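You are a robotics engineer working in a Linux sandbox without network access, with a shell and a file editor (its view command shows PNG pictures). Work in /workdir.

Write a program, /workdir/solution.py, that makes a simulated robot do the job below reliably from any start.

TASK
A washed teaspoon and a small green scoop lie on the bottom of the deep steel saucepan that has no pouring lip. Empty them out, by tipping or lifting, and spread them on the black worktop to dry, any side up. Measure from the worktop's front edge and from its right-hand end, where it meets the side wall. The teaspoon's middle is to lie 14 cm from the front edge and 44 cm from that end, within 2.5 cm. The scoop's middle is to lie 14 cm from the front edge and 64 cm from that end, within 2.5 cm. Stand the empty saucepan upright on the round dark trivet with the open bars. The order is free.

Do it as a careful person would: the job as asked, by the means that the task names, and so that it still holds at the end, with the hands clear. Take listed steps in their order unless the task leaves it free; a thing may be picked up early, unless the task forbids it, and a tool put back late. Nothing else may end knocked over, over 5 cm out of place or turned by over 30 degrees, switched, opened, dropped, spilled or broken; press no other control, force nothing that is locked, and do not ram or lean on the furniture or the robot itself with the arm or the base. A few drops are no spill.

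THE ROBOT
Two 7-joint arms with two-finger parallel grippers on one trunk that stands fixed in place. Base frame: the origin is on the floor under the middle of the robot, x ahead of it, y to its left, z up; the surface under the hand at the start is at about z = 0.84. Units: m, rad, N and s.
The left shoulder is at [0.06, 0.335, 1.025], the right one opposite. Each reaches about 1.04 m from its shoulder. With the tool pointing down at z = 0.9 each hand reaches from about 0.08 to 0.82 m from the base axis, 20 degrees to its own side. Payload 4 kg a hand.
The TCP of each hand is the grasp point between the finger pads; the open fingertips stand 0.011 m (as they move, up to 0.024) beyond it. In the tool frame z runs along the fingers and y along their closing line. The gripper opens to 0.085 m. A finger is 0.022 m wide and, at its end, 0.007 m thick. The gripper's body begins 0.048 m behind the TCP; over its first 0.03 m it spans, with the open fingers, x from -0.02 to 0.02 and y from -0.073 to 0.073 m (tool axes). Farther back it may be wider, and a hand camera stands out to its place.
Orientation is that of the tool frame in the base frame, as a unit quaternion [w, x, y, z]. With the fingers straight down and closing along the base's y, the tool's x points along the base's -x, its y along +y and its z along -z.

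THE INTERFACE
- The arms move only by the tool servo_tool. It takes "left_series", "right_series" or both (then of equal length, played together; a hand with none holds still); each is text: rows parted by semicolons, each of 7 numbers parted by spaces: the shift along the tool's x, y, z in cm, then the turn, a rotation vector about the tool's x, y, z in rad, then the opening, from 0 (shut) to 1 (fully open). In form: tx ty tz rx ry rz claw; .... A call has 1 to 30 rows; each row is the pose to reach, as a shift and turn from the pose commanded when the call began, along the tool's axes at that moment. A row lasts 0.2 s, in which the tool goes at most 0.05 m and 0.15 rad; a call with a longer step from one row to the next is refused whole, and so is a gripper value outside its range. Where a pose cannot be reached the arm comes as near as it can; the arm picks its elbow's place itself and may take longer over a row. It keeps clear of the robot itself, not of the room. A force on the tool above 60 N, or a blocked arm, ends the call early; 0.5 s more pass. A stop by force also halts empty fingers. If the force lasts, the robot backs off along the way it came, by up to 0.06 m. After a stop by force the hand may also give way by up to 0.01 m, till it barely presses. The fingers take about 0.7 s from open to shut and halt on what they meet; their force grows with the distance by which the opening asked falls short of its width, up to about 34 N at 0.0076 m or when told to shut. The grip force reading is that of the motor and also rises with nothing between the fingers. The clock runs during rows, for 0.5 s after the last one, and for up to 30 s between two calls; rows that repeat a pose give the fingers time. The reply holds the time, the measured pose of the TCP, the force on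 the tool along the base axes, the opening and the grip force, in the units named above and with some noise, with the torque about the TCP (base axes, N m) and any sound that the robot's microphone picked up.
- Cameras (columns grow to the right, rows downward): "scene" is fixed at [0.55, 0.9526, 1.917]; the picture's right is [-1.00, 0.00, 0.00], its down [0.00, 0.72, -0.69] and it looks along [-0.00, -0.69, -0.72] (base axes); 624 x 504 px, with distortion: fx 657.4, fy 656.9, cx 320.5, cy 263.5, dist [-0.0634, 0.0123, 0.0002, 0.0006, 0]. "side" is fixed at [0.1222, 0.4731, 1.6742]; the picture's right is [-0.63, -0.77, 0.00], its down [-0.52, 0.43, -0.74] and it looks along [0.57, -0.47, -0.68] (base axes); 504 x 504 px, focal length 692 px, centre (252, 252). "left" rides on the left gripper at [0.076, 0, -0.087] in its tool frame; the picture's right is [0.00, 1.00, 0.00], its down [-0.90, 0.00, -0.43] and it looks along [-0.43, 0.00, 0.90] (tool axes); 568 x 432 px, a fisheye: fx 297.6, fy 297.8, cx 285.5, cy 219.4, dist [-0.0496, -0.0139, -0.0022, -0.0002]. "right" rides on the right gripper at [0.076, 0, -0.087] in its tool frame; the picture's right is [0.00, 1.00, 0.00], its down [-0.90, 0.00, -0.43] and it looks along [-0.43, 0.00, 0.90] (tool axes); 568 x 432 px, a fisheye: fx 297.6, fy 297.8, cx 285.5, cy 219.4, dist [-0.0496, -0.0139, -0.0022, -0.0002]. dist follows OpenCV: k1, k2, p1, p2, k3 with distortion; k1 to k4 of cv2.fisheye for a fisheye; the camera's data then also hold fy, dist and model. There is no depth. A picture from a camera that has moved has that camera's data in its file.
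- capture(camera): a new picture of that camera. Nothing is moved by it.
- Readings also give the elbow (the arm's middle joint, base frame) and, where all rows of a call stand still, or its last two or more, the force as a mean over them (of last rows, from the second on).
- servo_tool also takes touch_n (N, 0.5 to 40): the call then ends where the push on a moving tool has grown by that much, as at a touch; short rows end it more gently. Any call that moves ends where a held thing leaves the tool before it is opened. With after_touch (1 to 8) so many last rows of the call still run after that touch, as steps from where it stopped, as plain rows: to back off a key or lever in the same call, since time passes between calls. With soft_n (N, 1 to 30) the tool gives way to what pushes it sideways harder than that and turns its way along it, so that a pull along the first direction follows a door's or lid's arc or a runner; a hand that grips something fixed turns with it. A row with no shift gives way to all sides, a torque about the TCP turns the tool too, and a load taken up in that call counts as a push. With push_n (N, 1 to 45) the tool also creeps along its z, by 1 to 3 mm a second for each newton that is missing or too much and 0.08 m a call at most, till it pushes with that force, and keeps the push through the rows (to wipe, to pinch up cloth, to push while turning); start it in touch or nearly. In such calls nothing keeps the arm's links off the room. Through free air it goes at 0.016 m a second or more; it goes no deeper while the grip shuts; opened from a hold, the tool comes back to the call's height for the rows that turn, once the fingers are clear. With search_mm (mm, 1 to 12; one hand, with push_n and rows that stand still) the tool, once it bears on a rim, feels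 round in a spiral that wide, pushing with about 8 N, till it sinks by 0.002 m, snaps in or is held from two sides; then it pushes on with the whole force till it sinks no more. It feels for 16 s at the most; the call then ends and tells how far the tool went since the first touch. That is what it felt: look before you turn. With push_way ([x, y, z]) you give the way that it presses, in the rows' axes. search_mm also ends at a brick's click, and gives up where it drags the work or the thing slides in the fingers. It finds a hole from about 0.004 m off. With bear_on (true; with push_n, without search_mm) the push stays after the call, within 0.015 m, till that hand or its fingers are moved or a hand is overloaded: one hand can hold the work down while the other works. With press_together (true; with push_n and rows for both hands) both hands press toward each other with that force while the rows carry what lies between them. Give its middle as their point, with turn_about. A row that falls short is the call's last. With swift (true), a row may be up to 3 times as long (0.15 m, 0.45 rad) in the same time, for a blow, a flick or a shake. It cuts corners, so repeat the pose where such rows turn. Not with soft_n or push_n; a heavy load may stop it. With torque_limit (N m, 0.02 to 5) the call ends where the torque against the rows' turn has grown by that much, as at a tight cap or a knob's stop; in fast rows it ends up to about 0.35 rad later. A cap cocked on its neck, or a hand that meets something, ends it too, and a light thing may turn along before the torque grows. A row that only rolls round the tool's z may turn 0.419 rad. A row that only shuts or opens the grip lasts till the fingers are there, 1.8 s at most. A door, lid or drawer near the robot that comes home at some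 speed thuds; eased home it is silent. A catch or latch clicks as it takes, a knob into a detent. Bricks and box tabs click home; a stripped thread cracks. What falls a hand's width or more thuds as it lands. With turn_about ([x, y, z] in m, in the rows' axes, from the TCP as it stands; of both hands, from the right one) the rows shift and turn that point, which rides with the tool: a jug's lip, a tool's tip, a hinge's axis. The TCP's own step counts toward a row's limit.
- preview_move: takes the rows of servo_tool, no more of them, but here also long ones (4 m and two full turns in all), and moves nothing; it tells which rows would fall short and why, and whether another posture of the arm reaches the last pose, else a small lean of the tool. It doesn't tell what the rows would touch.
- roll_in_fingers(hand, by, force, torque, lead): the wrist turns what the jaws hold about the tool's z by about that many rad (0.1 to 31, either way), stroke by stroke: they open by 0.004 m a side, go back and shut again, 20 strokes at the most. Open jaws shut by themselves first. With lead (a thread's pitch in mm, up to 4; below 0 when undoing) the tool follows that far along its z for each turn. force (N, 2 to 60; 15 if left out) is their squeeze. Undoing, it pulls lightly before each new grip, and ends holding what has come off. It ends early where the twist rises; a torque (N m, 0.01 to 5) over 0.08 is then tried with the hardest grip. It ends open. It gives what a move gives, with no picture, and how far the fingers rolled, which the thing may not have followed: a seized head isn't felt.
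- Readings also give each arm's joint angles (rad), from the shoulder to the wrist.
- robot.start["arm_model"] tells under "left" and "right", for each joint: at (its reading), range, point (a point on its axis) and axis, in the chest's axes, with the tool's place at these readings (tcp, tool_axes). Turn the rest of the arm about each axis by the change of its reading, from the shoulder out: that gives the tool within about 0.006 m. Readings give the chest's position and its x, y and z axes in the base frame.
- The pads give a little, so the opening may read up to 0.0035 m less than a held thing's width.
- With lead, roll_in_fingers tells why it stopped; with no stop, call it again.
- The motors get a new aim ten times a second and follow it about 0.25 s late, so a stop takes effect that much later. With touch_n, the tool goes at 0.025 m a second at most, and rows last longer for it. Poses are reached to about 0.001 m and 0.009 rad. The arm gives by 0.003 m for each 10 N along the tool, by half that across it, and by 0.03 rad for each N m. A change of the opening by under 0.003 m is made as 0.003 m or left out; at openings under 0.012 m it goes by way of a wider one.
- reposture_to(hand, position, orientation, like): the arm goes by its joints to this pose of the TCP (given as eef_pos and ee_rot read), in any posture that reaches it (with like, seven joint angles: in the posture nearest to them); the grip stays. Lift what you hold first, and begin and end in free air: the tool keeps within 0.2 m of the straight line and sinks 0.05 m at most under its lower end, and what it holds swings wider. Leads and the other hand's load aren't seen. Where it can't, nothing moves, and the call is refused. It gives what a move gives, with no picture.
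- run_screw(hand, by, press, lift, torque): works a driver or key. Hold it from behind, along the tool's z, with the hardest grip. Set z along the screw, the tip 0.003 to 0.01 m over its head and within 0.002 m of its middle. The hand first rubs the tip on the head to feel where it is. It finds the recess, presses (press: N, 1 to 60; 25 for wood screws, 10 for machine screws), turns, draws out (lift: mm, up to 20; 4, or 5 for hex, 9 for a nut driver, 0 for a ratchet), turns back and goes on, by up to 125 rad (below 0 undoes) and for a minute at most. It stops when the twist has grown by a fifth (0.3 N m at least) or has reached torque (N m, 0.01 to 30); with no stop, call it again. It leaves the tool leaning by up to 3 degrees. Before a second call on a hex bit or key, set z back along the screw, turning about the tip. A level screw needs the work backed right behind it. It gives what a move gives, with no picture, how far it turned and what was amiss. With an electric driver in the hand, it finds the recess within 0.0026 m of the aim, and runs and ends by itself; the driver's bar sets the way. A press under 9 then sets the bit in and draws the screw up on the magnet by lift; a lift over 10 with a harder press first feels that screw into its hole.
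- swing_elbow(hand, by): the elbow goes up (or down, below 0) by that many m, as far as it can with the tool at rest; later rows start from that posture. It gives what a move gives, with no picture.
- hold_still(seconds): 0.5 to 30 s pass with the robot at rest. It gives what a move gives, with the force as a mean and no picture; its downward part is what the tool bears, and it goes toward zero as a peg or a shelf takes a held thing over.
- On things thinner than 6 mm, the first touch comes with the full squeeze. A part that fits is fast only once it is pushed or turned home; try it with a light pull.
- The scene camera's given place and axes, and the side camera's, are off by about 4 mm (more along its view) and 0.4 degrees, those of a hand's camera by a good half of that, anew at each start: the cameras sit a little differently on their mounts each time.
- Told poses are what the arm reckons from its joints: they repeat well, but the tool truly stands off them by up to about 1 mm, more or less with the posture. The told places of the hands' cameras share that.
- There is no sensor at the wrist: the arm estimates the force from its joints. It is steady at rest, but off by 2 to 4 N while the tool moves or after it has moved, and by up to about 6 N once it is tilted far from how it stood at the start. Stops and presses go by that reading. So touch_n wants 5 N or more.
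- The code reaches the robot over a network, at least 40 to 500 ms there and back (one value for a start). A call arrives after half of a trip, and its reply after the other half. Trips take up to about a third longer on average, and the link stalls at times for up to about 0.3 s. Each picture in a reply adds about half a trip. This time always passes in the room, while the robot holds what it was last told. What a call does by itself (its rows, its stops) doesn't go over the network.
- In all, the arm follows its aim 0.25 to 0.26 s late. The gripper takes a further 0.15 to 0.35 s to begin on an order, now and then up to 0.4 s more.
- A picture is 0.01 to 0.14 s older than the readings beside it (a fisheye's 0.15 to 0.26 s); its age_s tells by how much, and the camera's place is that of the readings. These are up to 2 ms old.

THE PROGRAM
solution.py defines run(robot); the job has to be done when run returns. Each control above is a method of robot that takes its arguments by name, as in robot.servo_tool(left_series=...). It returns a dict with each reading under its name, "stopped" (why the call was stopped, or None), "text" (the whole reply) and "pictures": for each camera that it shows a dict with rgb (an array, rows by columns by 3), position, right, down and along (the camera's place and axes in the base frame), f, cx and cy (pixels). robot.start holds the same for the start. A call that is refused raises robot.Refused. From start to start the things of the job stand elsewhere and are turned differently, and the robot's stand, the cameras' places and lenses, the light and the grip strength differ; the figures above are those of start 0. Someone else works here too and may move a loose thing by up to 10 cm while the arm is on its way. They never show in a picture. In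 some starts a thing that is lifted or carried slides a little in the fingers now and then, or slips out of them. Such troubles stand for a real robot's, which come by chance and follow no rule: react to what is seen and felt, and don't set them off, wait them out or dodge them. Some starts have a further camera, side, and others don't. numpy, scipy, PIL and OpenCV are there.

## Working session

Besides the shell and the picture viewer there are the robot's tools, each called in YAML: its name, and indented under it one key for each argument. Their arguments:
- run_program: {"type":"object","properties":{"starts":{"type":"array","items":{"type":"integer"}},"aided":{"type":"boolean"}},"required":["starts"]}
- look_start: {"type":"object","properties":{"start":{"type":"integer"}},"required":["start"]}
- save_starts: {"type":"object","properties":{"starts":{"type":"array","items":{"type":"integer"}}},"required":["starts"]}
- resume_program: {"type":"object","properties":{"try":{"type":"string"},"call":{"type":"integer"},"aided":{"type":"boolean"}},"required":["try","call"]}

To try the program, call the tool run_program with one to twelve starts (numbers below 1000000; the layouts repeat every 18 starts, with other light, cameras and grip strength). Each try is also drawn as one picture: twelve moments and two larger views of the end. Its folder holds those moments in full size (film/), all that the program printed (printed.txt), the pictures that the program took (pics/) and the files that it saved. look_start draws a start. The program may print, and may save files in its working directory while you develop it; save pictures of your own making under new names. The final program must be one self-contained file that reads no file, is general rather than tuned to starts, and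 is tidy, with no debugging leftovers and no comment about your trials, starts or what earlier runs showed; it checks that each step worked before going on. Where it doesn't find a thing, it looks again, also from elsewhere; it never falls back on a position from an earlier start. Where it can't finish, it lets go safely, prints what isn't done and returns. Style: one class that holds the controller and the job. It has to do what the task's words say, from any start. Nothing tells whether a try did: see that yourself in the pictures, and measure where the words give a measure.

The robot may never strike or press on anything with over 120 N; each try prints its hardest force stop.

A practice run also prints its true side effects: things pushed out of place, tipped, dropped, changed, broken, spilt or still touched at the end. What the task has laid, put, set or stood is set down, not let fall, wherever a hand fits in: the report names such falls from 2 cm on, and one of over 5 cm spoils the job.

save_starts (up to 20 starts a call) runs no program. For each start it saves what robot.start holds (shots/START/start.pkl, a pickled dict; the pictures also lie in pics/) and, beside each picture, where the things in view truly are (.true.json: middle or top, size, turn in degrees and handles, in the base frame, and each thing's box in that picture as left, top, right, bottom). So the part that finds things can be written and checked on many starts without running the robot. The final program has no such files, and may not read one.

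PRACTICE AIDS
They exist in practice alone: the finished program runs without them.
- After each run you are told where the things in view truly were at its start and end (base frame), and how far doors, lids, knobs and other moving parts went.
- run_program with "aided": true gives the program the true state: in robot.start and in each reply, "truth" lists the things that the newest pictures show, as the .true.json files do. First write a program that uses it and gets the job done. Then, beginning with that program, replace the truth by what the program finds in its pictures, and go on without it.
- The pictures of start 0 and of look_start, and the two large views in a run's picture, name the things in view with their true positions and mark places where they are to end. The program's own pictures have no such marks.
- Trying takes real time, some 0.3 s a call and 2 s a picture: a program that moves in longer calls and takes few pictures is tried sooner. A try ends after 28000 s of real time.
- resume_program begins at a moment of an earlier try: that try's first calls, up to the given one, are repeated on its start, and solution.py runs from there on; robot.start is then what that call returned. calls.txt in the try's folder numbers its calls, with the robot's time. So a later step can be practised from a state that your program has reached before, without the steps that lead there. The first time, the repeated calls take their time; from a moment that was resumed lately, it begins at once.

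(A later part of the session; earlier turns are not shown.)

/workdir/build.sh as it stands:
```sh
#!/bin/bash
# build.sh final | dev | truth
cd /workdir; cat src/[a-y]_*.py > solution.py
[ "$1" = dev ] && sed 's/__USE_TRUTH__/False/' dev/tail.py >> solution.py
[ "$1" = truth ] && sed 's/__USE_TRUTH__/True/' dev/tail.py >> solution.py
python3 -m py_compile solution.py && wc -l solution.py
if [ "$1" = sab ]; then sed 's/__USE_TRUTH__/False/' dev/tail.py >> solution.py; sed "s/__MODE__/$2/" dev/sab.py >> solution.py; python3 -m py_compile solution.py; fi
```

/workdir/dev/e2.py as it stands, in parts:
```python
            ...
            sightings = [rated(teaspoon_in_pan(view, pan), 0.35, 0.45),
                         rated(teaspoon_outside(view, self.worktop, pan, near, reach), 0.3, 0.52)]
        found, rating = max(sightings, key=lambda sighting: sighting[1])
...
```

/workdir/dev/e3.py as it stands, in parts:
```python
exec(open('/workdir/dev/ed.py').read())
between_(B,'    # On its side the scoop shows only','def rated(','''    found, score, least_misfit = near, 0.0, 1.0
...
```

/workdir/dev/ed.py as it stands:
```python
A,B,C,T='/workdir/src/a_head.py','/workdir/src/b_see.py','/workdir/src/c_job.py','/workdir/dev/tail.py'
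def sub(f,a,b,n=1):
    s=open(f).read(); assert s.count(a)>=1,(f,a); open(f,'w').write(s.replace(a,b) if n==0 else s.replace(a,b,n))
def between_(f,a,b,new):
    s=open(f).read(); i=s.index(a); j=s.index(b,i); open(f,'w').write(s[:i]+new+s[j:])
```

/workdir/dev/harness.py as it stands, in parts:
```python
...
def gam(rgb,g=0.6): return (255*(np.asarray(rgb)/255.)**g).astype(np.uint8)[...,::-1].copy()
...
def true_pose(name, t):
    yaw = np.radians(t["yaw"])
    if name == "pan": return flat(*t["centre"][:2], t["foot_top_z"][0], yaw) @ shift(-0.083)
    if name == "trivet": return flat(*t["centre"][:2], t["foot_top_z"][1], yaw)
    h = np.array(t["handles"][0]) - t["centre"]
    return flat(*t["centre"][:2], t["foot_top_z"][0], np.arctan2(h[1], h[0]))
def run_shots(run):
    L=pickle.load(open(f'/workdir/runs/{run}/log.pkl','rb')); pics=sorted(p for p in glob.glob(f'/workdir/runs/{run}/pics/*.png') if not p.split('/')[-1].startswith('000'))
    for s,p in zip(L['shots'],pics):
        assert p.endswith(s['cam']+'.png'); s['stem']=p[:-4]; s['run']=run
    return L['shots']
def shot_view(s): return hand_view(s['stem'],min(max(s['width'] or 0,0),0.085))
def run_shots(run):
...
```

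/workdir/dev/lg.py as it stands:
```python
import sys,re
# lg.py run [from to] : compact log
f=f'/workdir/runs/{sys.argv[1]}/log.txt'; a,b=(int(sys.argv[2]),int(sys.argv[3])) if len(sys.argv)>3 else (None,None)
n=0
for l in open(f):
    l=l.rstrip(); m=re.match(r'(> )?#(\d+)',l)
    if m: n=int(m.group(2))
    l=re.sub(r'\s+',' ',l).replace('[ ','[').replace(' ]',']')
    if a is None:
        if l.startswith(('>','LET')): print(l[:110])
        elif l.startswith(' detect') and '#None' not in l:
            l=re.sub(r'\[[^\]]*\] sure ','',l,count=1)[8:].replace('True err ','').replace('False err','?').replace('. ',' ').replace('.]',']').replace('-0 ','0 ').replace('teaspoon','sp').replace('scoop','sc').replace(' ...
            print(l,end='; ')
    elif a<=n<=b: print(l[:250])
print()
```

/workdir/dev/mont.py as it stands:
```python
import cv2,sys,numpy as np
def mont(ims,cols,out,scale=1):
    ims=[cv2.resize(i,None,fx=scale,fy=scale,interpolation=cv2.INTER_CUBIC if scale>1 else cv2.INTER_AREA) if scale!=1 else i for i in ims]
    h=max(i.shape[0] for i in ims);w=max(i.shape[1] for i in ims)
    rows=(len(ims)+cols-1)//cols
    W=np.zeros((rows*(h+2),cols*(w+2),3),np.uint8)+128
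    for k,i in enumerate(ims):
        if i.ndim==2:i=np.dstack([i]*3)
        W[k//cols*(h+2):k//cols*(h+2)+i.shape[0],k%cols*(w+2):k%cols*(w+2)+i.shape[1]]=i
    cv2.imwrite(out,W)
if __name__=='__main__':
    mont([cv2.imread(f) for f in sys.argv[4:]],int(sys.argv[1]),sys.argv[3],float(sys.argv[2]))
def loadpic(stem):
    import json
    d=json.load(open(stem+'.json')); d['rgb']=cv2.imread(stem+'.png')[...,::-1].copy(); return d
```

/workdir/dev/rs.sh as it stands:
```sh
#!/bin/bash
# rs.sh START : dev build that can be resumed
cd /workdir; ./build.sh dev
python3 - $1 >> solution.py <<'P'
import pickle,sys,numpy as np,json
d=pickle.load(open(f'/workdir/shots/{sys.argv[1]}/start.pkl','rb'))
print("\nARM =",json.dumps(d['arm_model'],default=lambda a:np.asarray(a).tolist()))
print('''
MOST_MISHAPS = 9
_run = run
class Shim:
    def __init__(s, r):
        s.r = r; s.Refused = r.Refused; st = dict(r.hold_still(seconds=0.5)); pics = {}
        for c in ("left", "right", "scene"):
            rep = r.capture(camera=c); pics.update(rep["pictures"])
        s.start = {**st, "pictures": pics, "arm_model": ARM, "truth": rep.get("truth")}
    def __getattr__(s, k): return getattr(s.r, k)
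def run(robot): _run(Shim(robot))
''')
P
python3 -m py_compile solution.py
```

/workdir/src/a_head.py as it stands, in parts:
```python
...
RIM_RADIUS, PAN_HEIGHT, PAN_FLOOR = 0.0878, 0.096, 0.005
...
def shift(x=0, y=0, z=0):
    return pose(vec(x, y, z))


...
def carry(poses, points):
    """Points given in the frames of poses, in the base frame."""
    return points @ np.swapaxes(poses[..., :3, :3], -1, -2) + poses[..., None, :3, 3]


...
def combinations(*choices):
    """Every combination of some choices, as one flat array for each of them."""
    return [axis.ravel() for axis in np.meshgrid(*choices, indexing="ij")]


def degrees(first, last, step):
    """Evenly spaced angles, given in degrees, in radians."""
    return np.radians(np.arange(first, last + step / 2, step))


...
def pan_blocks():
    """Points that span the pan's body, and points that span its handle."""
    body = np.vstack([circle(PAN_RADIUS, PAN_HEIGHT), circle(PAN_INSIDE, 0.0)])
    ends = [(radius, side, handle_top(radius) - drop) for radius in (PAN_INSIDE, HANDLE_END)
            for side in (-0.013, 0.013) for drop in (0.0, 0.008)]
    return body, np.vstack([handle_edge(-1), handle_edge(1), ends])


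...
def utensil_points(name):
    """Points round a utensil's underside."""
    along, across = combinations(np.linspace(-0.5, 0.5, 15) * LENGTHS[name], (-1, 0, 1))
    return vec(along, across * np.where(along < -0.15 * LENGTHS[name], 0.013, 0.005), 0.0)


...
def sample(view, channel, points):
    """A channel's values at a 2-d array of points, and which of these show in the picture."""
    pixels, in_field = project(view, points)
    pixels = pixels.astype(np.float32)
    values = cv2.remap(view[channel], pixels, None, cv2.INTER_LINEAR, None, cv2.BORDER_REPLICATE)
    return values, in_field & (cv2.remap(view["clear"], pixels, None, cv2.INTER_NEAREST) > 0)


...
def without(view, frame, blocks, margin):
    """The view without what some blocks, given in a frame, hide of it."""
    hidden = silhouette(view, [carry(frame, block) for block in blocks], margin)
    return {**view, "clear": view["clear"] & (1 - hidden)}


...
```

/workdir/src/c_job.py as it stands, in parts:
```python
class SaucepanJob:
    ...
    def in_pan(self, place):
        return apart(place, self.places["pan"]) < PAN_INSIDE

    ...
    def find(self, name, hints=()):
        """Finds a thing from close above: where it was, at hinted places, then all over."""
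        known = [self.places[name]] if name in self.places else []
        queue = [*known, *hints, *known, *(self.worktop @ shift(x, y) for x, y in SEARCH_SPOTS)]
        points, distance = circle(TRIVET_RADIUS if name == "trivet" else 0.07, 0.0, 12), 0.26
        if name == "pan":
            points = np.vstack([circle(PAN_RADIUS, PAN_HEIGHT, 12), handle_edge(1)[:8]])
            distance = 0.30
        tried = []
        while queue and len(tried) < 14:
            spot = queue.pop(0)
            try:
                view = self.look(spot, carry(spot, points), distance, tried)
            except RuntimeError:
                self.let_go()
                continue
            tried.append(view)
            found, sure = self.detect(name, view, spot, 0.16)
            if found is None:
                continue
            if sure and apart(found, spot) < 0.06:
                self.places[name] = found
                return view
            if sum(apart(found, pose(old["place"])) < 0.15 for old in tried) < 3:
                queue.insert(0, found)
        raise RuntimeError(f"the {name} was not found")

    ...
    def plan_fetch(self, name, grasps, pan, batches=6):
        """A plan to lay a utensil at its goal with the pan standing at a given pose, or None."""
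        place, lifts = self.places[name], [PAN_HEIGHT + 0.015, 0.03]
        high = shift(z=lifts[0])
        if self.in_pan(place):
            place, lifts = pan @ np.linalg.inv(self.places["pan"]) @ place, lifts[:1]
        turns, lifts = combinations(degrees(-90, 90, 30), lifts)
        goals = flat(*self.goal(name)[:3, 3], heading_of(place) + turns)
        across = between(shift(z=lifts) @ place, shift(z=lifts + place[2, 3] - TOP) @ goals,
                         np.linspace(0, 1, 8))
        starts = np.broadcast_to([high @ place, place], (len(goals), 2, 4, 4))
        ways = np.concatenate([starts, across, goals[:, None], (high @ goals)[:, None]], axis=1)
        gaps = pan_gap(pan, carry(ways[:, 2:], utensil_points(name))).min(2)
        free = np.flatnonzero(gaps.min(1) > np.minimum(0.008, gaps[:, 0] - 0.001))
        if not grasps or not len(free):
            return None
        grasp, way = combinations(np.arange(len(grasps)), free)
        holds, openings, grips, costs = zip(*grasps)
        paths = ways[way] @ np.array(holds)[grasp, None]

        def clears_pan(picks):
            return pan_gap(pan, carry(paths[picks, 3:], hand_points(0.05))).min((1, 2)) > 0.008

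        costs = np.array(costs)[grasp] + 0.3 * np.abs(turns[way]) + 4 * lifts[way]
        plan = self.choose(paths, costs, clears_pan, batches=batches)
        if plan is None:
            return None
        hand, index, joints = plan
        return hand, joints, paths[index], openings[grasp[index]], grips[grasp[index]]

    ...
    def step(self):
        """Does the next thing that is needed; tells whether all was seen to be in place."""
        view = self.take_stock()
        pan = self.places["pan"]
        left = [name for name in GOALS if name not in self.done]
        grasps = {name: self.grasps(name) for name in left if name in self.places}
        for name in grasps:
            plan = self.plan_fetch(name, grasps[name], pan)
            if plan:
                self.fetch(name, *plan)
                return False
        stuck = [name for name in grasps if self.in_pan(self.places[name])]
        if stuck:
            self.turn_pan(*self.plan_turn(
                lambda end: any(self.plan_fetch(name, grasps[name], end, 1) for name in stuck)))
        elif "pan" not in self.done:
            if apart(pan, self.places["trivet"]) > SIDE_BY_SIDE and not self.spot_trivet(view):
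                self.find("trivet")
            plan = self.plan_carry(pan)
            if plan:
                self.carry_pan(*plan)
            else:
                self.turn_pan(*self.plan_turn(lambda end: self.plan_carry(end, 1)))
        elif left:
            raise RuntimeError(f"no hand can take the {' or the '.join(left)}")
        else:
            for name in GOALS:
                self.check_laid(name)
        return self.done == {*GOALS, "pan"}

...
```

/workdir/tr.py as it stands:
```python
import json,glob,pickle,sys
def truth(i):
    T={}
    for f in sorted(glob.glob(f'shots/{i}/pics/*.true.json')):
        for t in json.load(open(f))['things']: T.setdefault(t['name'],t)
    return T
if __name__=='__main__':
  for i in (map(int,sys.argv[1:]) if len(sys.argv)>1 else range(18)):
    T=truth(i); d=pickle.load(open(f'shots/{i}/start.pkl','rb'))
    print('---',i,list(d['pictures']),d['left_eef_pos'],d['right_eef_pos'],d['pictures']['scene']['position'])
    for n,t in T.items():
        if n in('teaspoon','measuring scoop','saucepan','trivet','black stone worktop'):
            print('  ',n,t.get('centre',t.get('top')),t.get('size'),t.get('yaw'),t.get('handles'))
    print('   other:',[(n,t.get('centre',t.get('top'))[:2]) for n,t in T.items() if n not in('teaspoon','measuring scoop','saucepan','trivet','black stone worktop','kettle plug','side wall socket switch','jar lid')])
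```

resume_program:
  try: "035_start15"
  call: 90
  aided: true

```text
start 15: the program crashed; ended at 211 s after 0 calls; force stops 0; side effects: none; picture: runs/037_start15/film.png
truly, at the start (base frame, m): teaspoon middle [0.71, 0.15, 0.852], turned -90.0 degrees; black stone worktop top [0.69, 0.4, 0.84], turned -90.0 degrees; measuring scoop middle [0.66, 0.176, 0.854], turned -90.0 degrees; saucepan middle [0.773, 0.15, 0.889], turned 0.0 degrees; trivet middle [0.672, -0.129, 0.849], turned 83.0 degrees; kettle plug middle [0.476, -0.457, 1.028], turned 180.0 degrees; dish cloth middle [0.453, -0.338, 0.843], its own corners [[0.369, -0.248, 0.843], [0.363, -0.417, 0.843], [0.532, -0.424, 0.844], [0.537, -0.255, 0.843]], 100% lying open; side wall socket switch middle [0.522, -0.467, 1.04], turned to 0.0 degrees (shut 0.0, open 10.0); jar lid middle [0.645, 0.408, 0.943], turned -90.0 degrees; kettle base middle [0.62, -0.365, 0.852], turned -28.0 degrees; milk powder jar middle [0.645, 0.408, 0.894], turned -90.0 degrees; kettle cord middle [0.634, -0.459, 0.864]
truly, at the end (base frame, m): teaspoon middle [0.665, 0.052, 0.905], turned -122.0 degrees; black stone worktop top [0.69, 0.4, 0.84], turned -90.0 degrees; measuring scoop middle [0.653, 0.162, 0.854], turned -174.0 degrees; saucepan middle [0.773, 0.149, 0.889], turned 0.0 degrees; trivet middle [0.672, -0.129, 0.849], turned 83.0 degrees; kettle plug middle [0.476, -0.457, 1.028], turned 180.0 degrees; side wall socket switch middle [0.522, -0.467, 1.04], turned to 0.0 degrees (shut 0.0, open 10.0); jar lid middle [0.645, 0.408, 0.943], turned -90.0 degrees; dish cloth middle [0.453, -0.338, 0.843], its own corners [[0.369, -0.248, 0.843], [0.363, -0.417, 0.843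], [0.532, -0.424, 0.844], [0.537, -0.255, 0.843]], 100% lying open; milk powder jar middle [0.645, 0.408, 0.894], turned -90.0 degrees; kettle base middle [0.62, -0.365, 0.852], turned -28.0 degrees; kettle cord middle [0.634, -0.459, 0.864]
truly, parts that move: side wall socket switch turns from 0 (shut) to 10 (open) degrees: 0 at the start, 0 to 0 on the way, 0 at the end; top drawer slides from 0 (shut) to 567 (open) mm: 0 at the start, 0 to 0 on the way, 0 at the end
~~~~^^^^^^^^^^^^^^^
  File "<frozen runpy>", line 294, in run_path
  File "<frozen runpy>", line 98, in _run_module_code
  File "<frozen runpy>", line 88, in _run_code
  File "solution.py", line 1535, in <module>
    ARM = {"left": {"at": [-0.44663, 0.29252, -1.09886, 1.36014, 0.26075, 1.6427, 2.52654], "range": [[-3.05433, 3.05433], [-2.19911, 2.19911], [-3.05433, 3.05433], [0.03491, 2.53073], [-3.05433, 3.05433], [-2.04204, 2.04204], [-3.05433, 3.05433]], "point": [[0.06, 0.33, -0.1284], [0.0577, 0.3348, 0.0], [0.1096, 0.3668, 0.2014], [0.1607, 0.388, 0.4045], [0.3268, 0.2631, 0.4212], [0.413, 0.202, 0.4288], [0.413, 0.2019, 0.2613]], "axis": [[0.0, 0.0, -1.0], [-0.432, 0.9019, 0.0], [0.2601, 0.1246, 0.9575], [0.5728, 0.7785, -0.2568], [0.8146, -0.5756, 0.072], [0.5771, 0.8167, 0.0003], [0.0003, 0.0002, -1.0]], "slides": [false, false, false, false, false, false, false], "tcp": [0.413, 0.2019, 0.1193], "tool_axes": [[-1.0, 0.0001, -0.0003], [0.0001, 1.0, 0.0002], [0.0003, 0.0002, -1.0]]}, "right": {"at": [0.01065, 0.27978, -0.58608, 1.35088, 0.15446, 1.55579, 2.5597], "range": [[-3.05433, 3.05433], [-2.19911, 2.19911], [-3.05433, 3.05433], [0.03491, 2.53073], [-3.05433, 3.05433], [-2.04204, 2.04204], [-3.05433, 3.05433]], "point": [[0.06, -0.33, -0.1284], [0.0601, -0.3354, 0.0], [0.1182, -0.3411, 0.2022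], [0.1729, -0.3352, 0.4054], [0.3437, -0.2156, 0.4032], [0.4321, -0.1573, 0.4016], [0.4321, -0.1573, 0.2342]], "axis": [[0.0, 0.0, 1.0], [-0.0107, 0.9999, 0.0], [-0.2762, -0.003, -0.9611], [-0.5405, 0.8274, 0.1527], [-0.8359, -0.5487, 0.015], [-0.5488, 0.8359, -0.0011], [-0.0007, 0.0009, 1.0]], "slides": [false, false, false, false, false, false, false], "tcp": [0.4322, -0.1574, 0.0921], "tool_axes": [[-1.0, 0.0009, -0.0007], [0.0009, 1.0, -0.0009], [0.0007, -0.0009, -1.0]]}}
                                                                                                                                                                                                                                                                                                                                                                                                                                                                                                                                                                                                                                               ^^^^^
NameError: name 'false' is not defined. Did you mean: 'False'?
```

```bash
cd /workdir && sed -i 's/default=lambda a:np.asarray(a).tolist()))/default=lambda a:np.asarray(a).tolist()).replace("false","False"))/' dev/rs.sh && dev/rs.sh 15
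```

```text
1533 solution.py
```

resume_program:
  try: "035_start15"
  call: 90
  aided: true

```text
start 15: the program ran to its end; ended at 913 s after 252 calls; force stops 0; side effects: none; picture: runs/038_start15/film.png
truly, at the start (base frame, m): teaspoon middle [0.71, 0.15, 0.852], turned -90.0 degrees; black stone worktop top [0.69, 0.4, 0.84], turned -90.0 degrees; measuring scoop middle [0.66, 0.176, 0.854], turned -90.0 degrees; saucepan middle [0.773, 0.15, 0.889], turned 0.0 degrees; trivet middle [0.672, -0.129, 0.849], turned 83.0 degrees; kettle plug middle [0.476, -0.457, 1.028], turned 180.0 degrees; dish cloth middle [0.453, -0.338, 0.843], its own corners [[0.369, -0.248, 0.843], [0.363, -0.417, 0.843], [0.532, -0.424, 0.844], [0.537, -0.255, 0.843]], 100% lying open; side wall socket switch middle [0.522, -0.467, 1.04], turned to 0.0 degrees (shut 0.0, open 10.0); jar lid middle [0.645, 0.408, 0.943], turned -90.0 degrees; kettle base middle [0.62, -0.365, 0.852], turned -28.0 degrees; milk powder jar middle [0.645, 0.408, 0.894], turned -90.0 degrees; kettle cord middle [0.634, -0.459, 0.864]
truly, at the end (base frame, m): teaspoon middle [0.621, 0.21, 0.847], turned -140.0 degrees; black stone worktop top [0.69, 0.4, 0.84], turned -90.0 degrees; measuring scoop middle [0.495, 0.142, 0.849], turned -175.0 degrees; saucepan middle [0.624, -0.064, 0.907], turned 126.0 degrees; trivet middle [0.672, -0.129, 0.849], turned 83.0 degrees; kettle plug middle [0.476, -0.457, 1.028], turned 180.0 degrees; side wall socket switch middle [0.522, -0.467, 1.04], turned to 0.0 degrees (shut 0.0, open 10.0); dish cloth middle [0.453, -0.338, 0.843], its own corners [[0.369, -0.248, 0.843], [0.363, -0.417, 0.843], [0.532, -0.424, 0.844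], [0.537, -0.255, 0.843]], 100% lying open; jar lid middle [0.645, 0.408, 0.943], turned -90.0 degrees; kettle base middle [0.62, -0.365, 0.852], turned -28.0 degrees; kettle cord middle [0.634, -0.459, 0.864]; milk powder jar middle [0.645, 0.408, 0.894], turned -90.0 degrees
truly, parts that move: side wall socket switch turns from 0 (shut) to 10 (open) degrees: 0 at the start, 0 to 0 on the way, 0 at the end; top drawer slides from 0 (shut) to 567 (open) mm: 0 at the start, 0 to 0 on the way, 0 at the end; left food cupboard door turns from 0 (shut) to 108 (open) degrees: 0 at the start, 0 to 0 on the way, 0 at the end
Trouble: the teaspoon was not found.
Trouble: the teaspoon was not found.
Trouble: no hand can take the teaspoon.
Trouble: no hand can take the teaspoon.
Trouble: no hand can take the teaspoon.
Trouble: no hand can take the teaspoon.
Trouble: no hand can take the teaspoon.
Trouble: no hand can take the teaspoon.
Trouble: no hand can take the teaspoon.
Trouble: no hand can take the teaspoon.
Not in place: the teaspoon.
```

```bash
cd /workdir && python3 dev/lg.py 038_start15 | sed -E 's/(sp #[0-9]+ -; )+/sp-… /g; s/(sag [^;]*; tr #[^;]*; )+/sag… /g' | cut -c1-330 | head -14; ls runs/038_start15/pics | tail -4; grep "teaspoon\[" runs/038_start15/log.txt | sed -E 's/.*(^#[0-9]+).*teaspoon(\[[^]]*\]y[-0-9.]+t[0-9]+).*/\1 \2/' | awk '{k=$2$3$4; if(k!=p)print; p=k}' | tail -8
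```

```text
tr #5 [0 1 0 -1]; pan #8 [0 -3 -2 -1]; PAN z0.840 tilt0/0; sp-… sp #19 ? [-189 -62 22 14]; sp #21 ? [-194 -33 22 -154]; sp #23 ? [-200 -30 22 -154]; sp-… sp #34 ? [243 25 4 50]; sp-… sp #41 ? [-182 -48 22 32]; sp #43 ? [-349 44 4 110]; sp #45 ? [-365 36 4 107]; LET GO the teaspoon was not found
sc #8 [-1 -4 0 -0]; > #45 fetch scoop/l tilt6 ln-6 o30 w12 gap3
ck #49 0.97 2; sc #49 [0 -2 0 2]; sc #62 [0 -4 0 -2]; pan #64 [3 -2 -1 -1]; PAN z0.840 tilt0/0; sp-… sp #68 ? [-422 61 4 -136]; sp #70 ? [-382 -129 4 -136]; sp #73 ? [-364 -42 4 119]; sp #75 ? [-496 -23 4 41]; sp-… sp #83 ? [-171 -100 22 26]; sp #85 ? [-121 -109 22 -154]; sp #87 ? [-126 -93 22 -154]; sp-… sp #98 ? [235 85 4 59];
tr #64 [2 -1 0 0]; > #98 turn/l at-70 tilt12 by-147 to[0.693 0.147]
ck #103 0.89 4; ck #105 0.93 2; pan #117 [3 3 -1 0]; PAN z0.840 tilt0/0; sp-… sp #130 ? [-203 -250 22 -132]; sp #132 ? [-225 -261 22 -129]; sp #134 ? [-233 -264 22 -129]; sp-… sp #141 ? [1 1 4 -0]; sp #143 [4 2 4 3]; tr #117 [-1 1 0 0]; > #143 carry/l by-88
ck #146 0.95 3; ck #148 0.94 3; sag… pan #167 [0 2 9 -0]; ring #167 0.21 [-132 -194]; ring #171 0.88 [-6 1]; PAN z0.858 tilt0/0; sp-… sp #175 [0 0 4 -0]; LET GO no hand can take the teaspoon
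pan #178 [0 2 9 -0]; ring #178 0.18 [-37 -140]; ring #180 0.21 [-147 165]; ring #182 0.87 [-6 0]; PAN z0.858 tilt0/0; sp-… sp #186 [-2 1 4 -0]; LET GO no hand can take the teaspoon
pan #189 [0 2 9 -0]; ring #189 0.19 [-37 -137]; ring #193 0.86 [-7 1]; PAN z0.858 tilt0/0; sp-… sp #195 [-2 1 4 -0]; LET GO no hand can take the teaspoon
pan #198 [0 2 8 -0]; ring #198 0.19 [-37 -142]; ring #202 0.88 [-6 1]; PAN z0.858 tilt0/0; sp-… sp #206 [-2 1 4 -0]; LET GO no hand can take the teaspoon
pan #209 [-1 2 9 -0]; ring #209 0.16 [-91 -191]; ring #211 0.73 [-4 -2]; PAN z0.858 tilt0/0; sp-… sp #213 [-3 -1 4 -0]; LET GO no hand can take the teaspoon
pan #216 [0 2 9 -0]; ring #216 0.18 [-93 -195]; ring #220 0.88 [-5 0]; PAN z0.858 tilt0/0; sp-… sp #224 [0 0 4 -0]; LET GO no hand can take the teaspoon
pan #227 [0 2 9 -0]; ring #227 0.22 [-38 -141]; ring #231 0.89 [-6 0]; PAN z0.858 tilt0/0; sp-… sp #235 [0 0 4 -0]; LET GO no hand can take the teaspoon
pan #238 [1 2 8 -0]; ring #238 0.17 [-95 -195]; ring #240 0.21 [-147 167]; ring #242 0.85 [-5 -1]; PAN z0.858 tilt0/0; sp-… sp #246 [0 0 4 -0]; LET GO no hand can take the teaspoon

386_right.json
386_right.png
390_right.json
390_right.png
#3 [0.665 0.052 0.905]y-122.0t71
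#62 [0.665 0.052 0.905]y-123.0t71
#117 [0.621 0.21  0.847]y-140.0t18
```

```bash
cd /workdir && cat > dev/e4.py <<'E'
exec(open('/workdir/dev/ed.py').read())
sub(C,'''        place, lifts = self.places[name], [PAN_HEIGHT + 0.015, 0.03]
        high = shift(z=lifts[0])
        if self.in_pan(place):
            place, lifts = pan @ np.linalg.inv(self.places["pan"]) @ place, lifts[:1]
        turns, lifts = combinations(degrees(-90, 90, 30), lifts)
''','''        place, low_lifts = self.places[name], [0.03]
        if self.in_pan(place):
            place, low_lifts = pan @ np.linalg.inv(self.places["pan"]) @ place, []
        over_rim = pan[2, 3] + PAN_HEIGHT + 0.02 - place[2, 3]
        high = shift(z=over_rim)
        turns, lifts = combinations(degrees(-90, 90, 30), [over_rim, *low_lifts])
''')
sub(C,'''        stuck = [name for name in grasps if self.in_pan(self.places[name])]
''','''        stuck = [name for name in grasps if "pan" in self.done or self.in_pan(self.places[name])]
''')
sub(C,'''            raise RuntimeError(f"no hand can take the {' or the '.join(left)}")''','''            raise RuntimeError(f"the {' and the '.join(left)} can't be fetched")''')
sub(C,'len(tried) < 14','len(tried) < 20')
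sub(C,'near, reach), 0.3, 0.52)]','near, reach), 0.33, 0.52)]')
E
python3 dev/e4.py; awk 'length>100' src/*.py; dev/rs.sh 15
```

```text
1534 solution.py
```

resume_program:
  try: "035_start15"
  call: 90
  aided: true

```text
start 15: the program ran to its end; ended at 862 s after 229 calls; force stops 0; side effects: none; picture: runs/039_start15/film.png
truly, at the start (base frame, m): teaspoon middle [0.71, 0.15, 0.852], turned -90.0 degrees; black stone worktop top [0.69, 0.4, 0.84], turned -90.0 degrees; measuring scoop middle [0.66, 0.176, 0.854], turned -90.0 degrees; saucepan middle [0.773, 0.15, 0.889], turned 0.0 degrees; trivet middle [0.672, -0.129, 0.849], turned 83.0 degrees; kettle plug middle [0.476, -0.457, 1.028], turned 180.0 degrees; dish cloth middle [0.453, -0.338, 0.843], its own corners [[0.369, -0.248, 0.843], [0.363, -0.417, 0.843], [0.532, -0.424, 0.844], [0.537, -0.255, 0.843]], 100% lying open; side wall socket switch middle [0.522, -0.467, 1.04], turned to 0.0 degrees (shut 0.0, open 10.0); jar lid middle [0.645, 0.408, 0.943], turned -90.0 degrees; kettle base middle [0.62, -0.365, 0.852], turned -28.0 degrees; milk powder jar middle [0.645, 0.408, 0.894], turned -90.0 degrees; kettle cord middle [0.634, -0.459, 0.864]
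truly, at the end (base frame, m): teaspoon middle [0.488, -0.051, 0.847], turned 8.0 degrees; black stone worktop top [0.69, 0.4, 0.84], turned -90.0 degrees; measuring scoop middle [0.493, 0.142, 0.849], turned -173.0 degrees; saucepan middle [0.591, -0.132, 0.907], turned -179.0 degrees; trivet middle [0.672, -0.129, 0.849], turned 83.0 degrees; kettle plug middle [0.476, -0.457, 1.028], turned 180.0 degrees; side wall socket switch middle [0.522, -0.467, 1.04], turned to 0.0 degrees (shut 0.0, open 10.0); dish cloth middle [0.453, -0.338, 0.843], its own corners [[0.369, -0.248, 0.843], [0.363, -0.417, 0.843], [0.532, -0.424, 0.844], [0.537, -0.255, 0.843]], 100% lying open; jar lid middle [0.645, 0.408, 0.943], turned -90.0 degrees; kettle base middle [0.62, -0.365, 0.852], turned -28.0 degrees; kettle cord middle [0.634, -0.459, 0.864]; milk powder jar middle [0.645, 0.408, 0.894], turned -90.0 degrees
truly, parts that move: side wall socket switch turns from 0 (shut) to 10 (open) degrees: 0 at the start, 0 to 0 on the way, 0 at the end; top drawer slides from 0 (shut) to 567 (open) mm: 0 at the start, 0 to 0 on the way, 0 at the end; left food cupboard door turns from 0 (shut) to 108 (open) degrees: 0 at the start, 0 to 0 on the way, 0 at the end
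Trouble: the teaspoon was not found.
Trouble: the teaspoon was not found.
Trouble: the teaspoon was not found.
All is in place.
```

```bash
cd /workdir && python3 dev/lg.py 039_start15 | sed -E 's/(sp #[0-9]+ -; )+/sp-… /g; s/(sag [^;]*; tr #[^;]*; )+/sag… /g; s/ck #[^;]*; //g; s/(pan|PAN|ring) [^;]*; //g' | cut -c1-420 | sed -n 4,9p; grep "teaspoon\[" runs/039_start15/log.txt | sed -E 's/.*(^#[0-9]+).*teaspoon(\[[^]]*\]y[-0-9.]+t[0-9]+).*/\1 \2/' | awk '{k=$2$3$4; if(k!=p)print; p=k}' | tail -5; grep -c "look/find" runs/039_start15/log.txt
```

```text
tr #62 ? [4 -1 0 -1]; tr #102 [-4 1 0 -1]; > #102 turn/l at-70 tilt12 by-147 to[0.693 0.148]
sp-… sp #130 ? [268 261 19 -148]; sp #132 ? [281 235 19 44]; sp #134 ? [289 236 19 44]; sp #136 ? [488 201 1 134]; sp-… sp #143 ? [1 1 1 -7]; sp-… sp #152 ? [255 265 19 -130]; sp-… LET GO the teaspoon was not found
tr #119 [-1 1 0 0]; > #155 carry/l by-32
sag… sp-… sp #191 ? [238 255 24 24]; sp-… sp #195 [-3 -1 1 -1]; sp #199 [-1 1 1 -4]; > #199 fetch teaspoon/r tilt25 ln5 o37 w7 gap176
sp #215 [0 0 3 -1]; sp #222 [2 2 3 -1]; sc #224 [-3 -3 0 -1]; 
#3 [0.665 0.052 0.905]y-122.0t71
#119 [0.641 0.229 0.847]y44.0t5
#215 [ 0.488 -0.051  0.847]y8.0t13
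55
```

```bash
cd /workdir && cat > dev/fh.py <<'E'
exec(open('/workdir/dev/harness.py').read())
S=[s for s in run_shots('039_start15') if 118<s['n']<156 and s['why'].startswith('look')]
ims=[]
for s in S:
    v=shot_view(s); t=s['truth'].get('teaspoon')
    if not t: continue
    tp=true_pose('teaspoon',t); vis=sample(without(v,s['places']['pan'],pan_blocks(),5),'grey',carry(tp[None],utensil_points('teaspoon')))[1].mean()
    print(s['n'],v['place'].round(2),round(vis,1),end='; ')
    if s['n'] in (119,121,123,143,145,147): ims.append(gam(v['rgb'],0.7))
mont(ims,3,'/workdir/dev/o.png',0.7)
E
python3 dev/fh.py
```

```text
119 [0.69 0.15 1.14] 0.0; 121 [0.69 0.15 1.1 ] 0.0; 123 [ 0.49 -0.06  1.1 ] 0.0; 127 [0.58 0.11 1.08] 0.3; 130 [ 0.8  -0.15  1.1 ] 0.0; 132 [ 0.64 -0.15  1.12] 0.0; 134 [ 0.54 -0.2   1.1 ] 0.0; 136 [ 0.46 -0.16  1.1 ] 0.0; 138 [ 0.44 -0.26  1.1 ] 0.0; 141 [0.81 0.21 1.1 ] 0.0; 143 [0.5 0.2 1.1] 0.8; 147 [0.54 0.57 1.04] 0.7; 152 [ 0.65 -0.35  1.1 ] 0.0; 155 [ 0.63 -0.05  1.1 ] 0.0; 
```

View /workdir/dev/o.png

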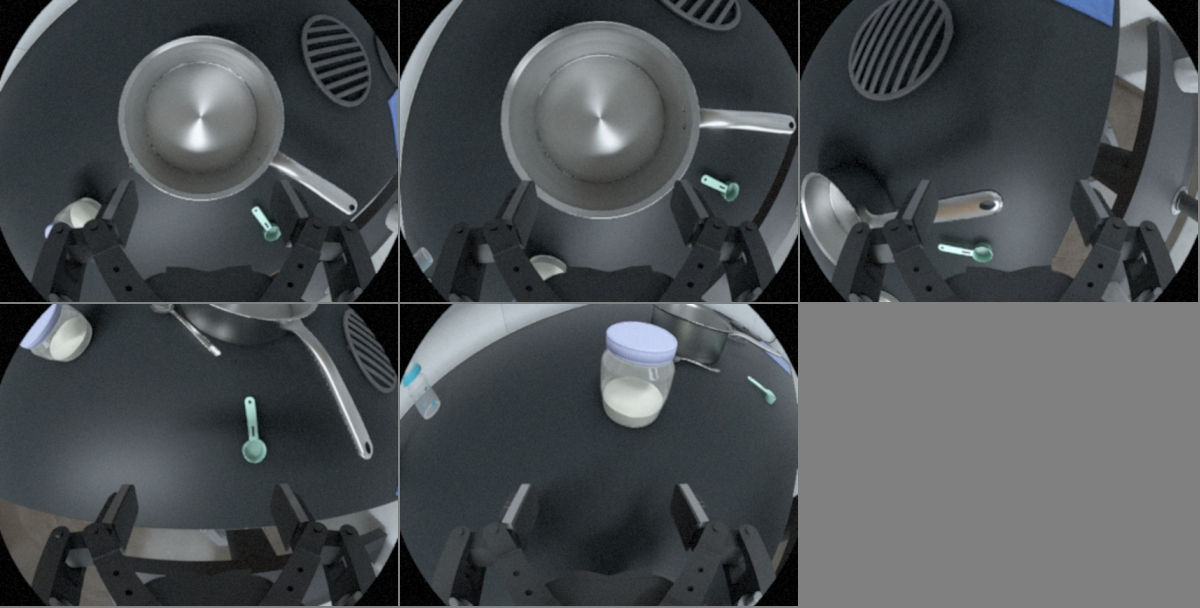

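```bash
cd /workdir && ./build.sh sab D551
```

```text
1430 solution.py
```

run_program:
  starts: [14,3,9]
  aided: true

```text
start 14: the program ran to its end; ended at 2180 s after 698 calls; force stops 0; side effects: teaspoon was dropped, not set down; picture: runs/040_start14/film.png
truly, at the start (base frame, m): teaspoon middle [0.76, 0.1, 0.852], turned -90.0 degrees; black stone worktop top [0.74, 0.35, 0.84], turned -90.0 degrees; measuring scoop middle [0.71, 0.126, 0.854], turned -90.0 degrees; saucepan middle [0.823, 0.1, 0.889], turned 0.0 degrees; trivet middle [0.95, -0.211, 0.849], turned -48.0 degrees; dish cloth middle [0.503, -0.388, 0.843], its own corners [[0.419, -0.298, 0.843], [0.413, -0.467, 0.843], [0.582, -0.474, 0.844], [0.587, -0.305, 0.843]], 100% lying open; kettle plug middle [0.526, -0.507, 1.028], turned 180.0 degrees; side wall socket switch middle [0.572, -0.517, 1.04], turned to 0.0 degrees (shut 0.0, open 10.0); kettle base middle [0.67, -0.415, 0.852], turned -28.0 degrees
truly, at the end (base frame, m): teaspoon middle [0.631, 0.077, 0.847], turned -71.0 degrees; black stone worktop top [0.74, 0.35, 0.84], turned -90.0 degrees; measuring scoop middle [0.601, 0.066, 0.849], turned 137.0 degrees; saucepan middle [0.621, 0.073, 0.902], turned -135.0 degrees; trivet middle [0.95, -0.211, 0.849], turned -48.0 degrees; kettle plug middle [0.526, -0.507, 1.028], turned 180.0 degrees; side wall socket switch middle [0.572, -0.517, 1.04], turned to 0.0 degrees (shut 0.0, open 10.0); dish cloth middle [0.503, -0.388, 0.843], its own corners [[0.419, -0.298, 0.843], [0.413, -0.467, 0.843], [0.582, -0.474, 0.844], [0.587, -0.305, 0.843]], 100% lying open; kettle base middle [0.67, -0.415, 0.852], turned -28.0 degrees; jar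 lid middle [0.695, 0.358, 0.943], turned -90.0 degrees; kettle cord middle [0.684, -0.509, 0.864]
truly, parts that move: side wall socket switch turns from 0 (shut) to 10 (open) degrees: 0 at the start, 0 to 0 on the way, 0 at the end; top drawer slides from 0 (shut) to 567 (open) mm: 0 at the start, 0 to 0 on the way, 0 at the end
Trouble: sabotage drop.
Trouble: the teaspoon was not found.
Trouble: the teaspoon was not found.
Trouble: the fingers missed the scoop.
Trouble: the teaspoon was not found.
Trouble: sabotage drop.
Trouble: the teaspoon was not found.
Trouble: the scoop was not found.
Trouble: the pan is no longer where it was.
Trouble: the teaspoon was not found.
Trouble: the scoop was not found.
Trouble: the pan is no longer where it was.
Trouble: the teaspoon was not found.
Trouble: the scoop was not found.
Trouble: the pan is no longer where it was.
Trouble: the teaspoon was not found.
Trouble: the scoop was not found.
Trouble: the pan is no longer where it was.
Trouble: the teaspoon was not found.
Trouble: the scoop was not found.
Trouble: the pan is no longer where it was.
Trouble: the teaspoon was not found.
Trouble: the scoop was not found.
Trouble: the pan is no longer where it was.
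Trouble: the teaspoon was not found.
Trouble: the scoop was not found.
Trouble: the pan is no longer where it was.
Not in place: the teaspoon, the scoop, the pan.

start 3: the program ran to its end; ended at 852 s after 370 calls; force stops 0; side effects: scoop was dropped, not set down; teaspoon was dropped, not set down; picture: runs/040_start3/film.png
truly, at the start (base frame, m): teaspoon middle [0.71, 0.1, 0.852], turned -90.0 degrees; black stone worktop top [0.69, 0.35, 0.84], turned -90.0 degrees; measuring scoop middle [0.66, 0.126, 0.854], turned -90.0 degrees; saucepan middle [0.773, 0.1, 0.889], turned 0.0 degrees; trivet middle [0.856, -0.252, 0.849], turned -155.0 degrees; kettle plug middle [0.476, -0.507, 1.028], turned 180.0 degrees; dish cloth middle [0.453, -0.388, 0.843], its own corners [[0.369, -0.298, 0.843], [0.363, -0.467, 0.843], [0.532, -0.474, 0.844], [0.537, -0.305, 0.843]], 100% lying open; side wall socket switch middle [0.522, -0.517, 1.04], turned to 0.0 degrees (shut 0.0, open 10.0); kettle base middle [0.62, -0.415, 0.852], turned -28.0 degrees; jar lid middle [0.645, 0.358, 0.943], turned -90.0 degrees
truly, at the end (base frame, m): teaspoon middle [0.5, -0.097, 0.848], turned -47.0 degrees; black stone worktop top [0.69, 0.35, 0.84], turned -90.0 degrees; measuring scoop middle [0.486, 0.098, 0.85], turned -40.0 degrees; saucepan middle [0.772, -0.247, 0.907], turned 178.0 degrees; trivet middle [0.856, -0.252, 0.849], turned -155.0 degrees; kettle plug middle [0.476, -0.507, 1.028], turned 180.0 degrees; side wall socket switch middle [0.522, -0.517, 1.04], turned to 0.0 degrees (shut 0.0, open 10.0); dish cloth middle [0.453, -0.388, 0.843], its own corners [[0.369, -0.298, 0.843], [0.363, -0.467, 0.843], [0.532,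 -0.474, 0.844], [0.537, -0.305, 0.843]], 100% lying open; jar lid middle [0.645, 0.358, 0.943], turned -90.0 degrees; kettle base middle [0.62, -0.415, 0.852], turned -28.0 degrees; kettle cord middle [0.634, -0.509, 0.864]; milk powder jar middle [0.645, 0.358, 0.894], turned -90.0 degrees
truly, parts that move: side wall socket switch turns from 0 (shut) to 10 (open) degrees: 0 at the start, 0 to 0 on the way, 0 at the end; top drawer slides from 0 (shut) to 567 (open) mm: 0 at the start, 0 to 0 on the way, 0 at the end; second drawer slides from 0 (shut) to 567 (open) mm: 0 at the start, 0 to 0 on the way, 0 at the end; left food cupboard door turns from 0 (shut) to 108 (open) degrees: 0 at the start, 0 to 0 on the way, 0 at the end
Trouble: sabotage drop.
Trouble: the fingers missed the teaspoon.
Trouble: the fingers missed the teaspoon.
Trouble: sabotage drop.
Trouble: sabotage drop.
Trouble: the fingers missed the teaspoon.
Trouble: sabotage drop.
Trouble: sabotage drop.
Trouble: sabotage drop.
Trouble: sabotage drop.
Trouble: sabotage drop.
Trouble: sabotage drop.
Trouble: sabotage drop.
Trouble: the right hand fell short (stopped in row 8 (right hand): the held thing left the tool; the commanded pose is now the measured one).
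All is in place.

start 9: the program ran to its end; ended at 1321 s after 450 calls; force stops 0; side effects: teaspoon was dropped, not set down; picture: runs/040_start9/film.png
truly, at the start (base frame, m): teaspoon middle [0.71, 0.15, 0.852], turned -90.0 degrees; black stone worktop top [0.69, 0.4, 0.84], turned -90.0 degrees; measuring scoop middle [0.66, 0.176, 0.854], turned -90.0 degrees; saucepan middle [0.773, 0.15, 0.889], turned 0.0 degrees; trivet middle [0.855, -0.224, 0.849], turned 66.0 degrees; kettle plug middle [0.476, -0.457, 1.028], turned 180.0 degrees; side wall socket switch middle [0.522, -0.467, 1.04], turned to 0.0 degrees (shut 0.0, open 10.0); dish cloth middle [0.453, -0.338, 0.843], its own corners [[0.369, -0.248, 0.843], [0.363, -0.417, 0.843], [0.532, -0.424, 0.844], [0.537, -0.255, 0.843]], 100% lying open; jar lid middle [0.645, 0.408, 0.943], turned -90.0 degrees; milk powder jar middle [0.645, 0.408, 0.894], turned -90.0 degrees; kettle base middle [0.62, -0.365, 0.852], turned -28.0 degrees; kettle cord middle [0.634, -0.459, 0.864]
truly, at the end (base frame, m): teaspoon middle [0.596, 0.167, 0.847], turned -92.0 degrees; black stone worktop top [0.69, 0.4, 0.84], turned -90.0 degrees; measuring scoop middle [0.489, 0.141, 0.849], turned -27.0 degrees; saucepan middle [0.773, 0.15, 0.889], turned 0.0 degrees; trivet middle [0.855, -0.224, 0.849], turned 66.0 degrees; kettle plug middle [0.476, -0.457, 1.028], turned 180.0 degrees; side wall socket switch middle [0.522, -0.467, 1.04], turned to 0.0 degrees (shut 0.0, open 10.0); dish cloth middle [0.453, -0.338, 0.843], its own corners [[0.369, -0.248, 0.843], [0.363, -0.417, 0.843], [0.532, -0.424, 0.844], [0.537, -0.255, 0.843]], 100% lying open; jar lid middle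 [0.645, 0.408, 0.943], turned -90.0 degrees; kettle base middle [0.62, -0.365, 0.852], turned -28.0 degrees; kettle cord middle [0.634, -0.459, 0.864]; milk powder jar middle [0.645, 0.408, 0.894], turned -90.0 degrees
truly, parts that move: side wall socket switch turns from 0 (shut) to 10 (open) degrees: 0 at the start, 0 to 0 on the way, 0 at the end; top drawer slides from 0 (shut) to 567 (open) mm: 0 at the start, 0 to 0 on the way, 0 at the end
Trouble: sabotage drop.
Trouble: the fingers missed the teaspoon.
Trouble: sabotage drop.
Trouble: sabotage drop.
Trouble: the teaspoon was not found.
Trouble: sabotage drop.
Trouble: the teaspoon was not found.
Trouble: sabotage drop.
Trouble: the teaspoon was not found.
Trouble: sabotage drop.
Trouble: the teaspoon was not found.
Trouble: sabotage drop.
Trouble: sabotage drop.
Trouble: no hand can take the pan by its rim.
Trouble: no hand can take the pan by its rim.
Trouble: no hand can take the pan by its rim.
Trouble: no hand can take the pan by its rim.
Trouble: no hand can take the pan by its rim.
Trouble: no hand can take the pan by its rim.
Trouble: no hand can take the pan by its rim.
Trouble: no hand can take the pan by its rim.
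Trouble: no hand can take the pan by its rim.
Trouble: no hand can take the pan by its rim.
Trouble: no hand can take the pan by its rim.
Trouble: no hand can take the pan by its rim.
Trouble: no hand can take the pan by its rim.
Trouble: no hand can take the pan by its rim.
Trouble: no hand can take the pan by its rim.
Trouble: no hand can take the pan by its rim.
Trouble: no hand can take the pan by its rim.
Trouble: no hand can take the pan by its rim.
Trouble: no hand can take the pan by its rim.
Trouble: no hand can take the pan by its rim.
Not in place: the teaspoon, the pan.
```

```bash
cd /workdir; for r in 040_start14 040_start3 040_start9; do echo "== $r"; grep -E "^>|^LET" runs/$r/log.txt | sed -E 's/ +/ /g' | cut -c1-90 | sed 's/LET GO //; s/the fingers missed the/miss/; s/sabotage drop//; s/teaspoon/sp/g; s/was not found/NF/; s/^> //; s/ mis[0-9]*$//; s/fetch //' | grep -v '^$' | uniq | head -36 | tr '\n' ';' | cut -c1-1500; echo; done
```

```text
== 040_start14
#8 sp/l tilt13 ln-12 o25 w7 gap13;DROP sp r0.116 -> r0.110 z[0. 0.014] tilt0;the sp NF;#60 turn/l at-170 tilt12 by-147 to[0.702 0.102];the sp NF;#114 scoop/l tilt19 ln-18 o46 w28 gap13;miss scoop;the sp NF;#164 scoop/l tilt22 ln-18 o30 w12 gap10;DROP scoop r0.115 -> r0.114 z[0. 0.018] tilt180;the sp NF;the scoop NF;#245 carry/r by-48;the pan is no longer where it was;the sp NF;the scoop NF;#323 carry/r by-16;the pan is no longer where it was;the sp NF;the scoop NF;#401 carry/r by-16;the pan is no longer where it was;the sp NF;the scoop NF;#475 carry/r by-32;the pan is no longer where it was;the sp NF;the scoop NF;#547 carry/r by-32;the pan is no longer where it was;the sp NF;the scoop NF;#615 carry/r by-40;the pan is no longer where it was;the sp NF;the scoop NF;

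== 040_start3
#7 sp/l tilt12 ln-12 o25 w7 gap11;DROP sp r0.116 -> r0.122 z[-0.003 0.019] tilt176;#33 sp/l tilt18 ln-18 o49 w7 gap7;miss sp;#48 sp/l tilt24 ln-24 o15 w5 gap8;miss sp;#63 sp/l tilt24 ln-24 o18 w8 gap8;DROP sp r0.115 -> r0.133 z[-0.004 0.019] tilt18;#81 sp/l tilt8 ln-6 o25 w7 gap18;DROP sp r0.068 -> r0.123 z[-0.003 0.019] tilt176;#99 sp/l tilt18 ln0 o37 w7 gap13;miss sp;#116 sp/l tilt0 ln0 o23 w5 gap11;#125 STOP stopped in row 5 (left hand): the held thing left the tool; the commanded pose;DROP sp r0.067 -> r0.209 z[-0.003 0.019] tilt176;#134 sp/l tilt6 ln6 o25 w7 gap40;DROP sp r0.032 -> r0.032 z[0.002 0.024] tilt176;#150 sp/l tilt19 ln18 o25 w7 gap8;#168 scoop/l tilt8 ln6 o46 w28 gap12;DROP scoop r0.078 -> r0.063 z[-0.005 0.035] tilt84;#185 turn/l at-170 tilt12 by-147 to[0.69 0.098];#202 scoop/l tilt25 ln-24 o42 w12 gap3;DROP scoop r0.101 -> r0.149 z[0. 0.018] tilt0;#225 scoop/l tilt12 ln0 o46 w28 gap30;DROP scoop r0.071 -> r0.169 z[-0.01 0.03] tilt84;#243 scoop/l tilt6 ln0 o46 w28 gap13;DROP scoop r0.066 -> r0.058 z[0.005 0.023] tilt0;#259 turn/l at-50 tilt0 by-21 to[0.651 0.039];#274 scoop/r tilt31 ln-30 o22 w12 gap5;DROP scoop r0.054 -> r0.049 z[-0.005 0.035] tilt84;#298 scoop/r tilt24 ln-24 o46 w28 gap2;#318 carry/r by-24;#325 STOP stopped in row 8 (right hand): the held thing left the tool; the commanded pos;the right hand fell short (stopped in row 8 (right hand): the held thing left the t;#332 carry/r by-16;

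== 040_start9
#7 sp/l tilt6 ln-6 o25 w7 gap13;DROP sp r0.116 -> r0.119 z[0. 0.014] tilt0;#33 sp/l tilt22 ln-11 o23 w5 gap13;miss sp;#50 sp/l tilt6 ln6 o49 w7 gap11;DROP sp r0.115 -> r0.115 z[-0.001 0.015] tilt5;#68 sp/l tilt24 ln24 o15 w5 gap4;DROP sp r0.068 -> r0.098 z[-0.003 0.138] tilt77;the sp NF;#113 scoop/l tilt12 ln12 o46 w28 gap7;DROP scoop r0.067 -> r0.056 z[0.005 0.023] tilt0;the sp NF;#156 scoop/l tilt30 ln30 o30 w12 gap6;DROP scoop r0.032 -> r0.042 z[0.005 0.023] tilt0;the sp NF;#201 scoop/l tilt17 ln-12 o58 w28 gap9;DROP scoop r0.078 -> r0.066 z[-0.005 0.035] tilt84;the sp NF;#250 scoop/l tilt25 ln24 o42 w12 gap3;DROP scoop r0.101 -> r0.153 z[0. 0.018] tilt0;#284 scoop/l tilt0 ln0 o46 w28 gap29;DROP scoop r0.071 -> r0.044 z[0.005 0.023] tilt0;#302 scoop/l tilt22 ln-18 o46 w28 gap13;no hand can take the pan by its rim;
```

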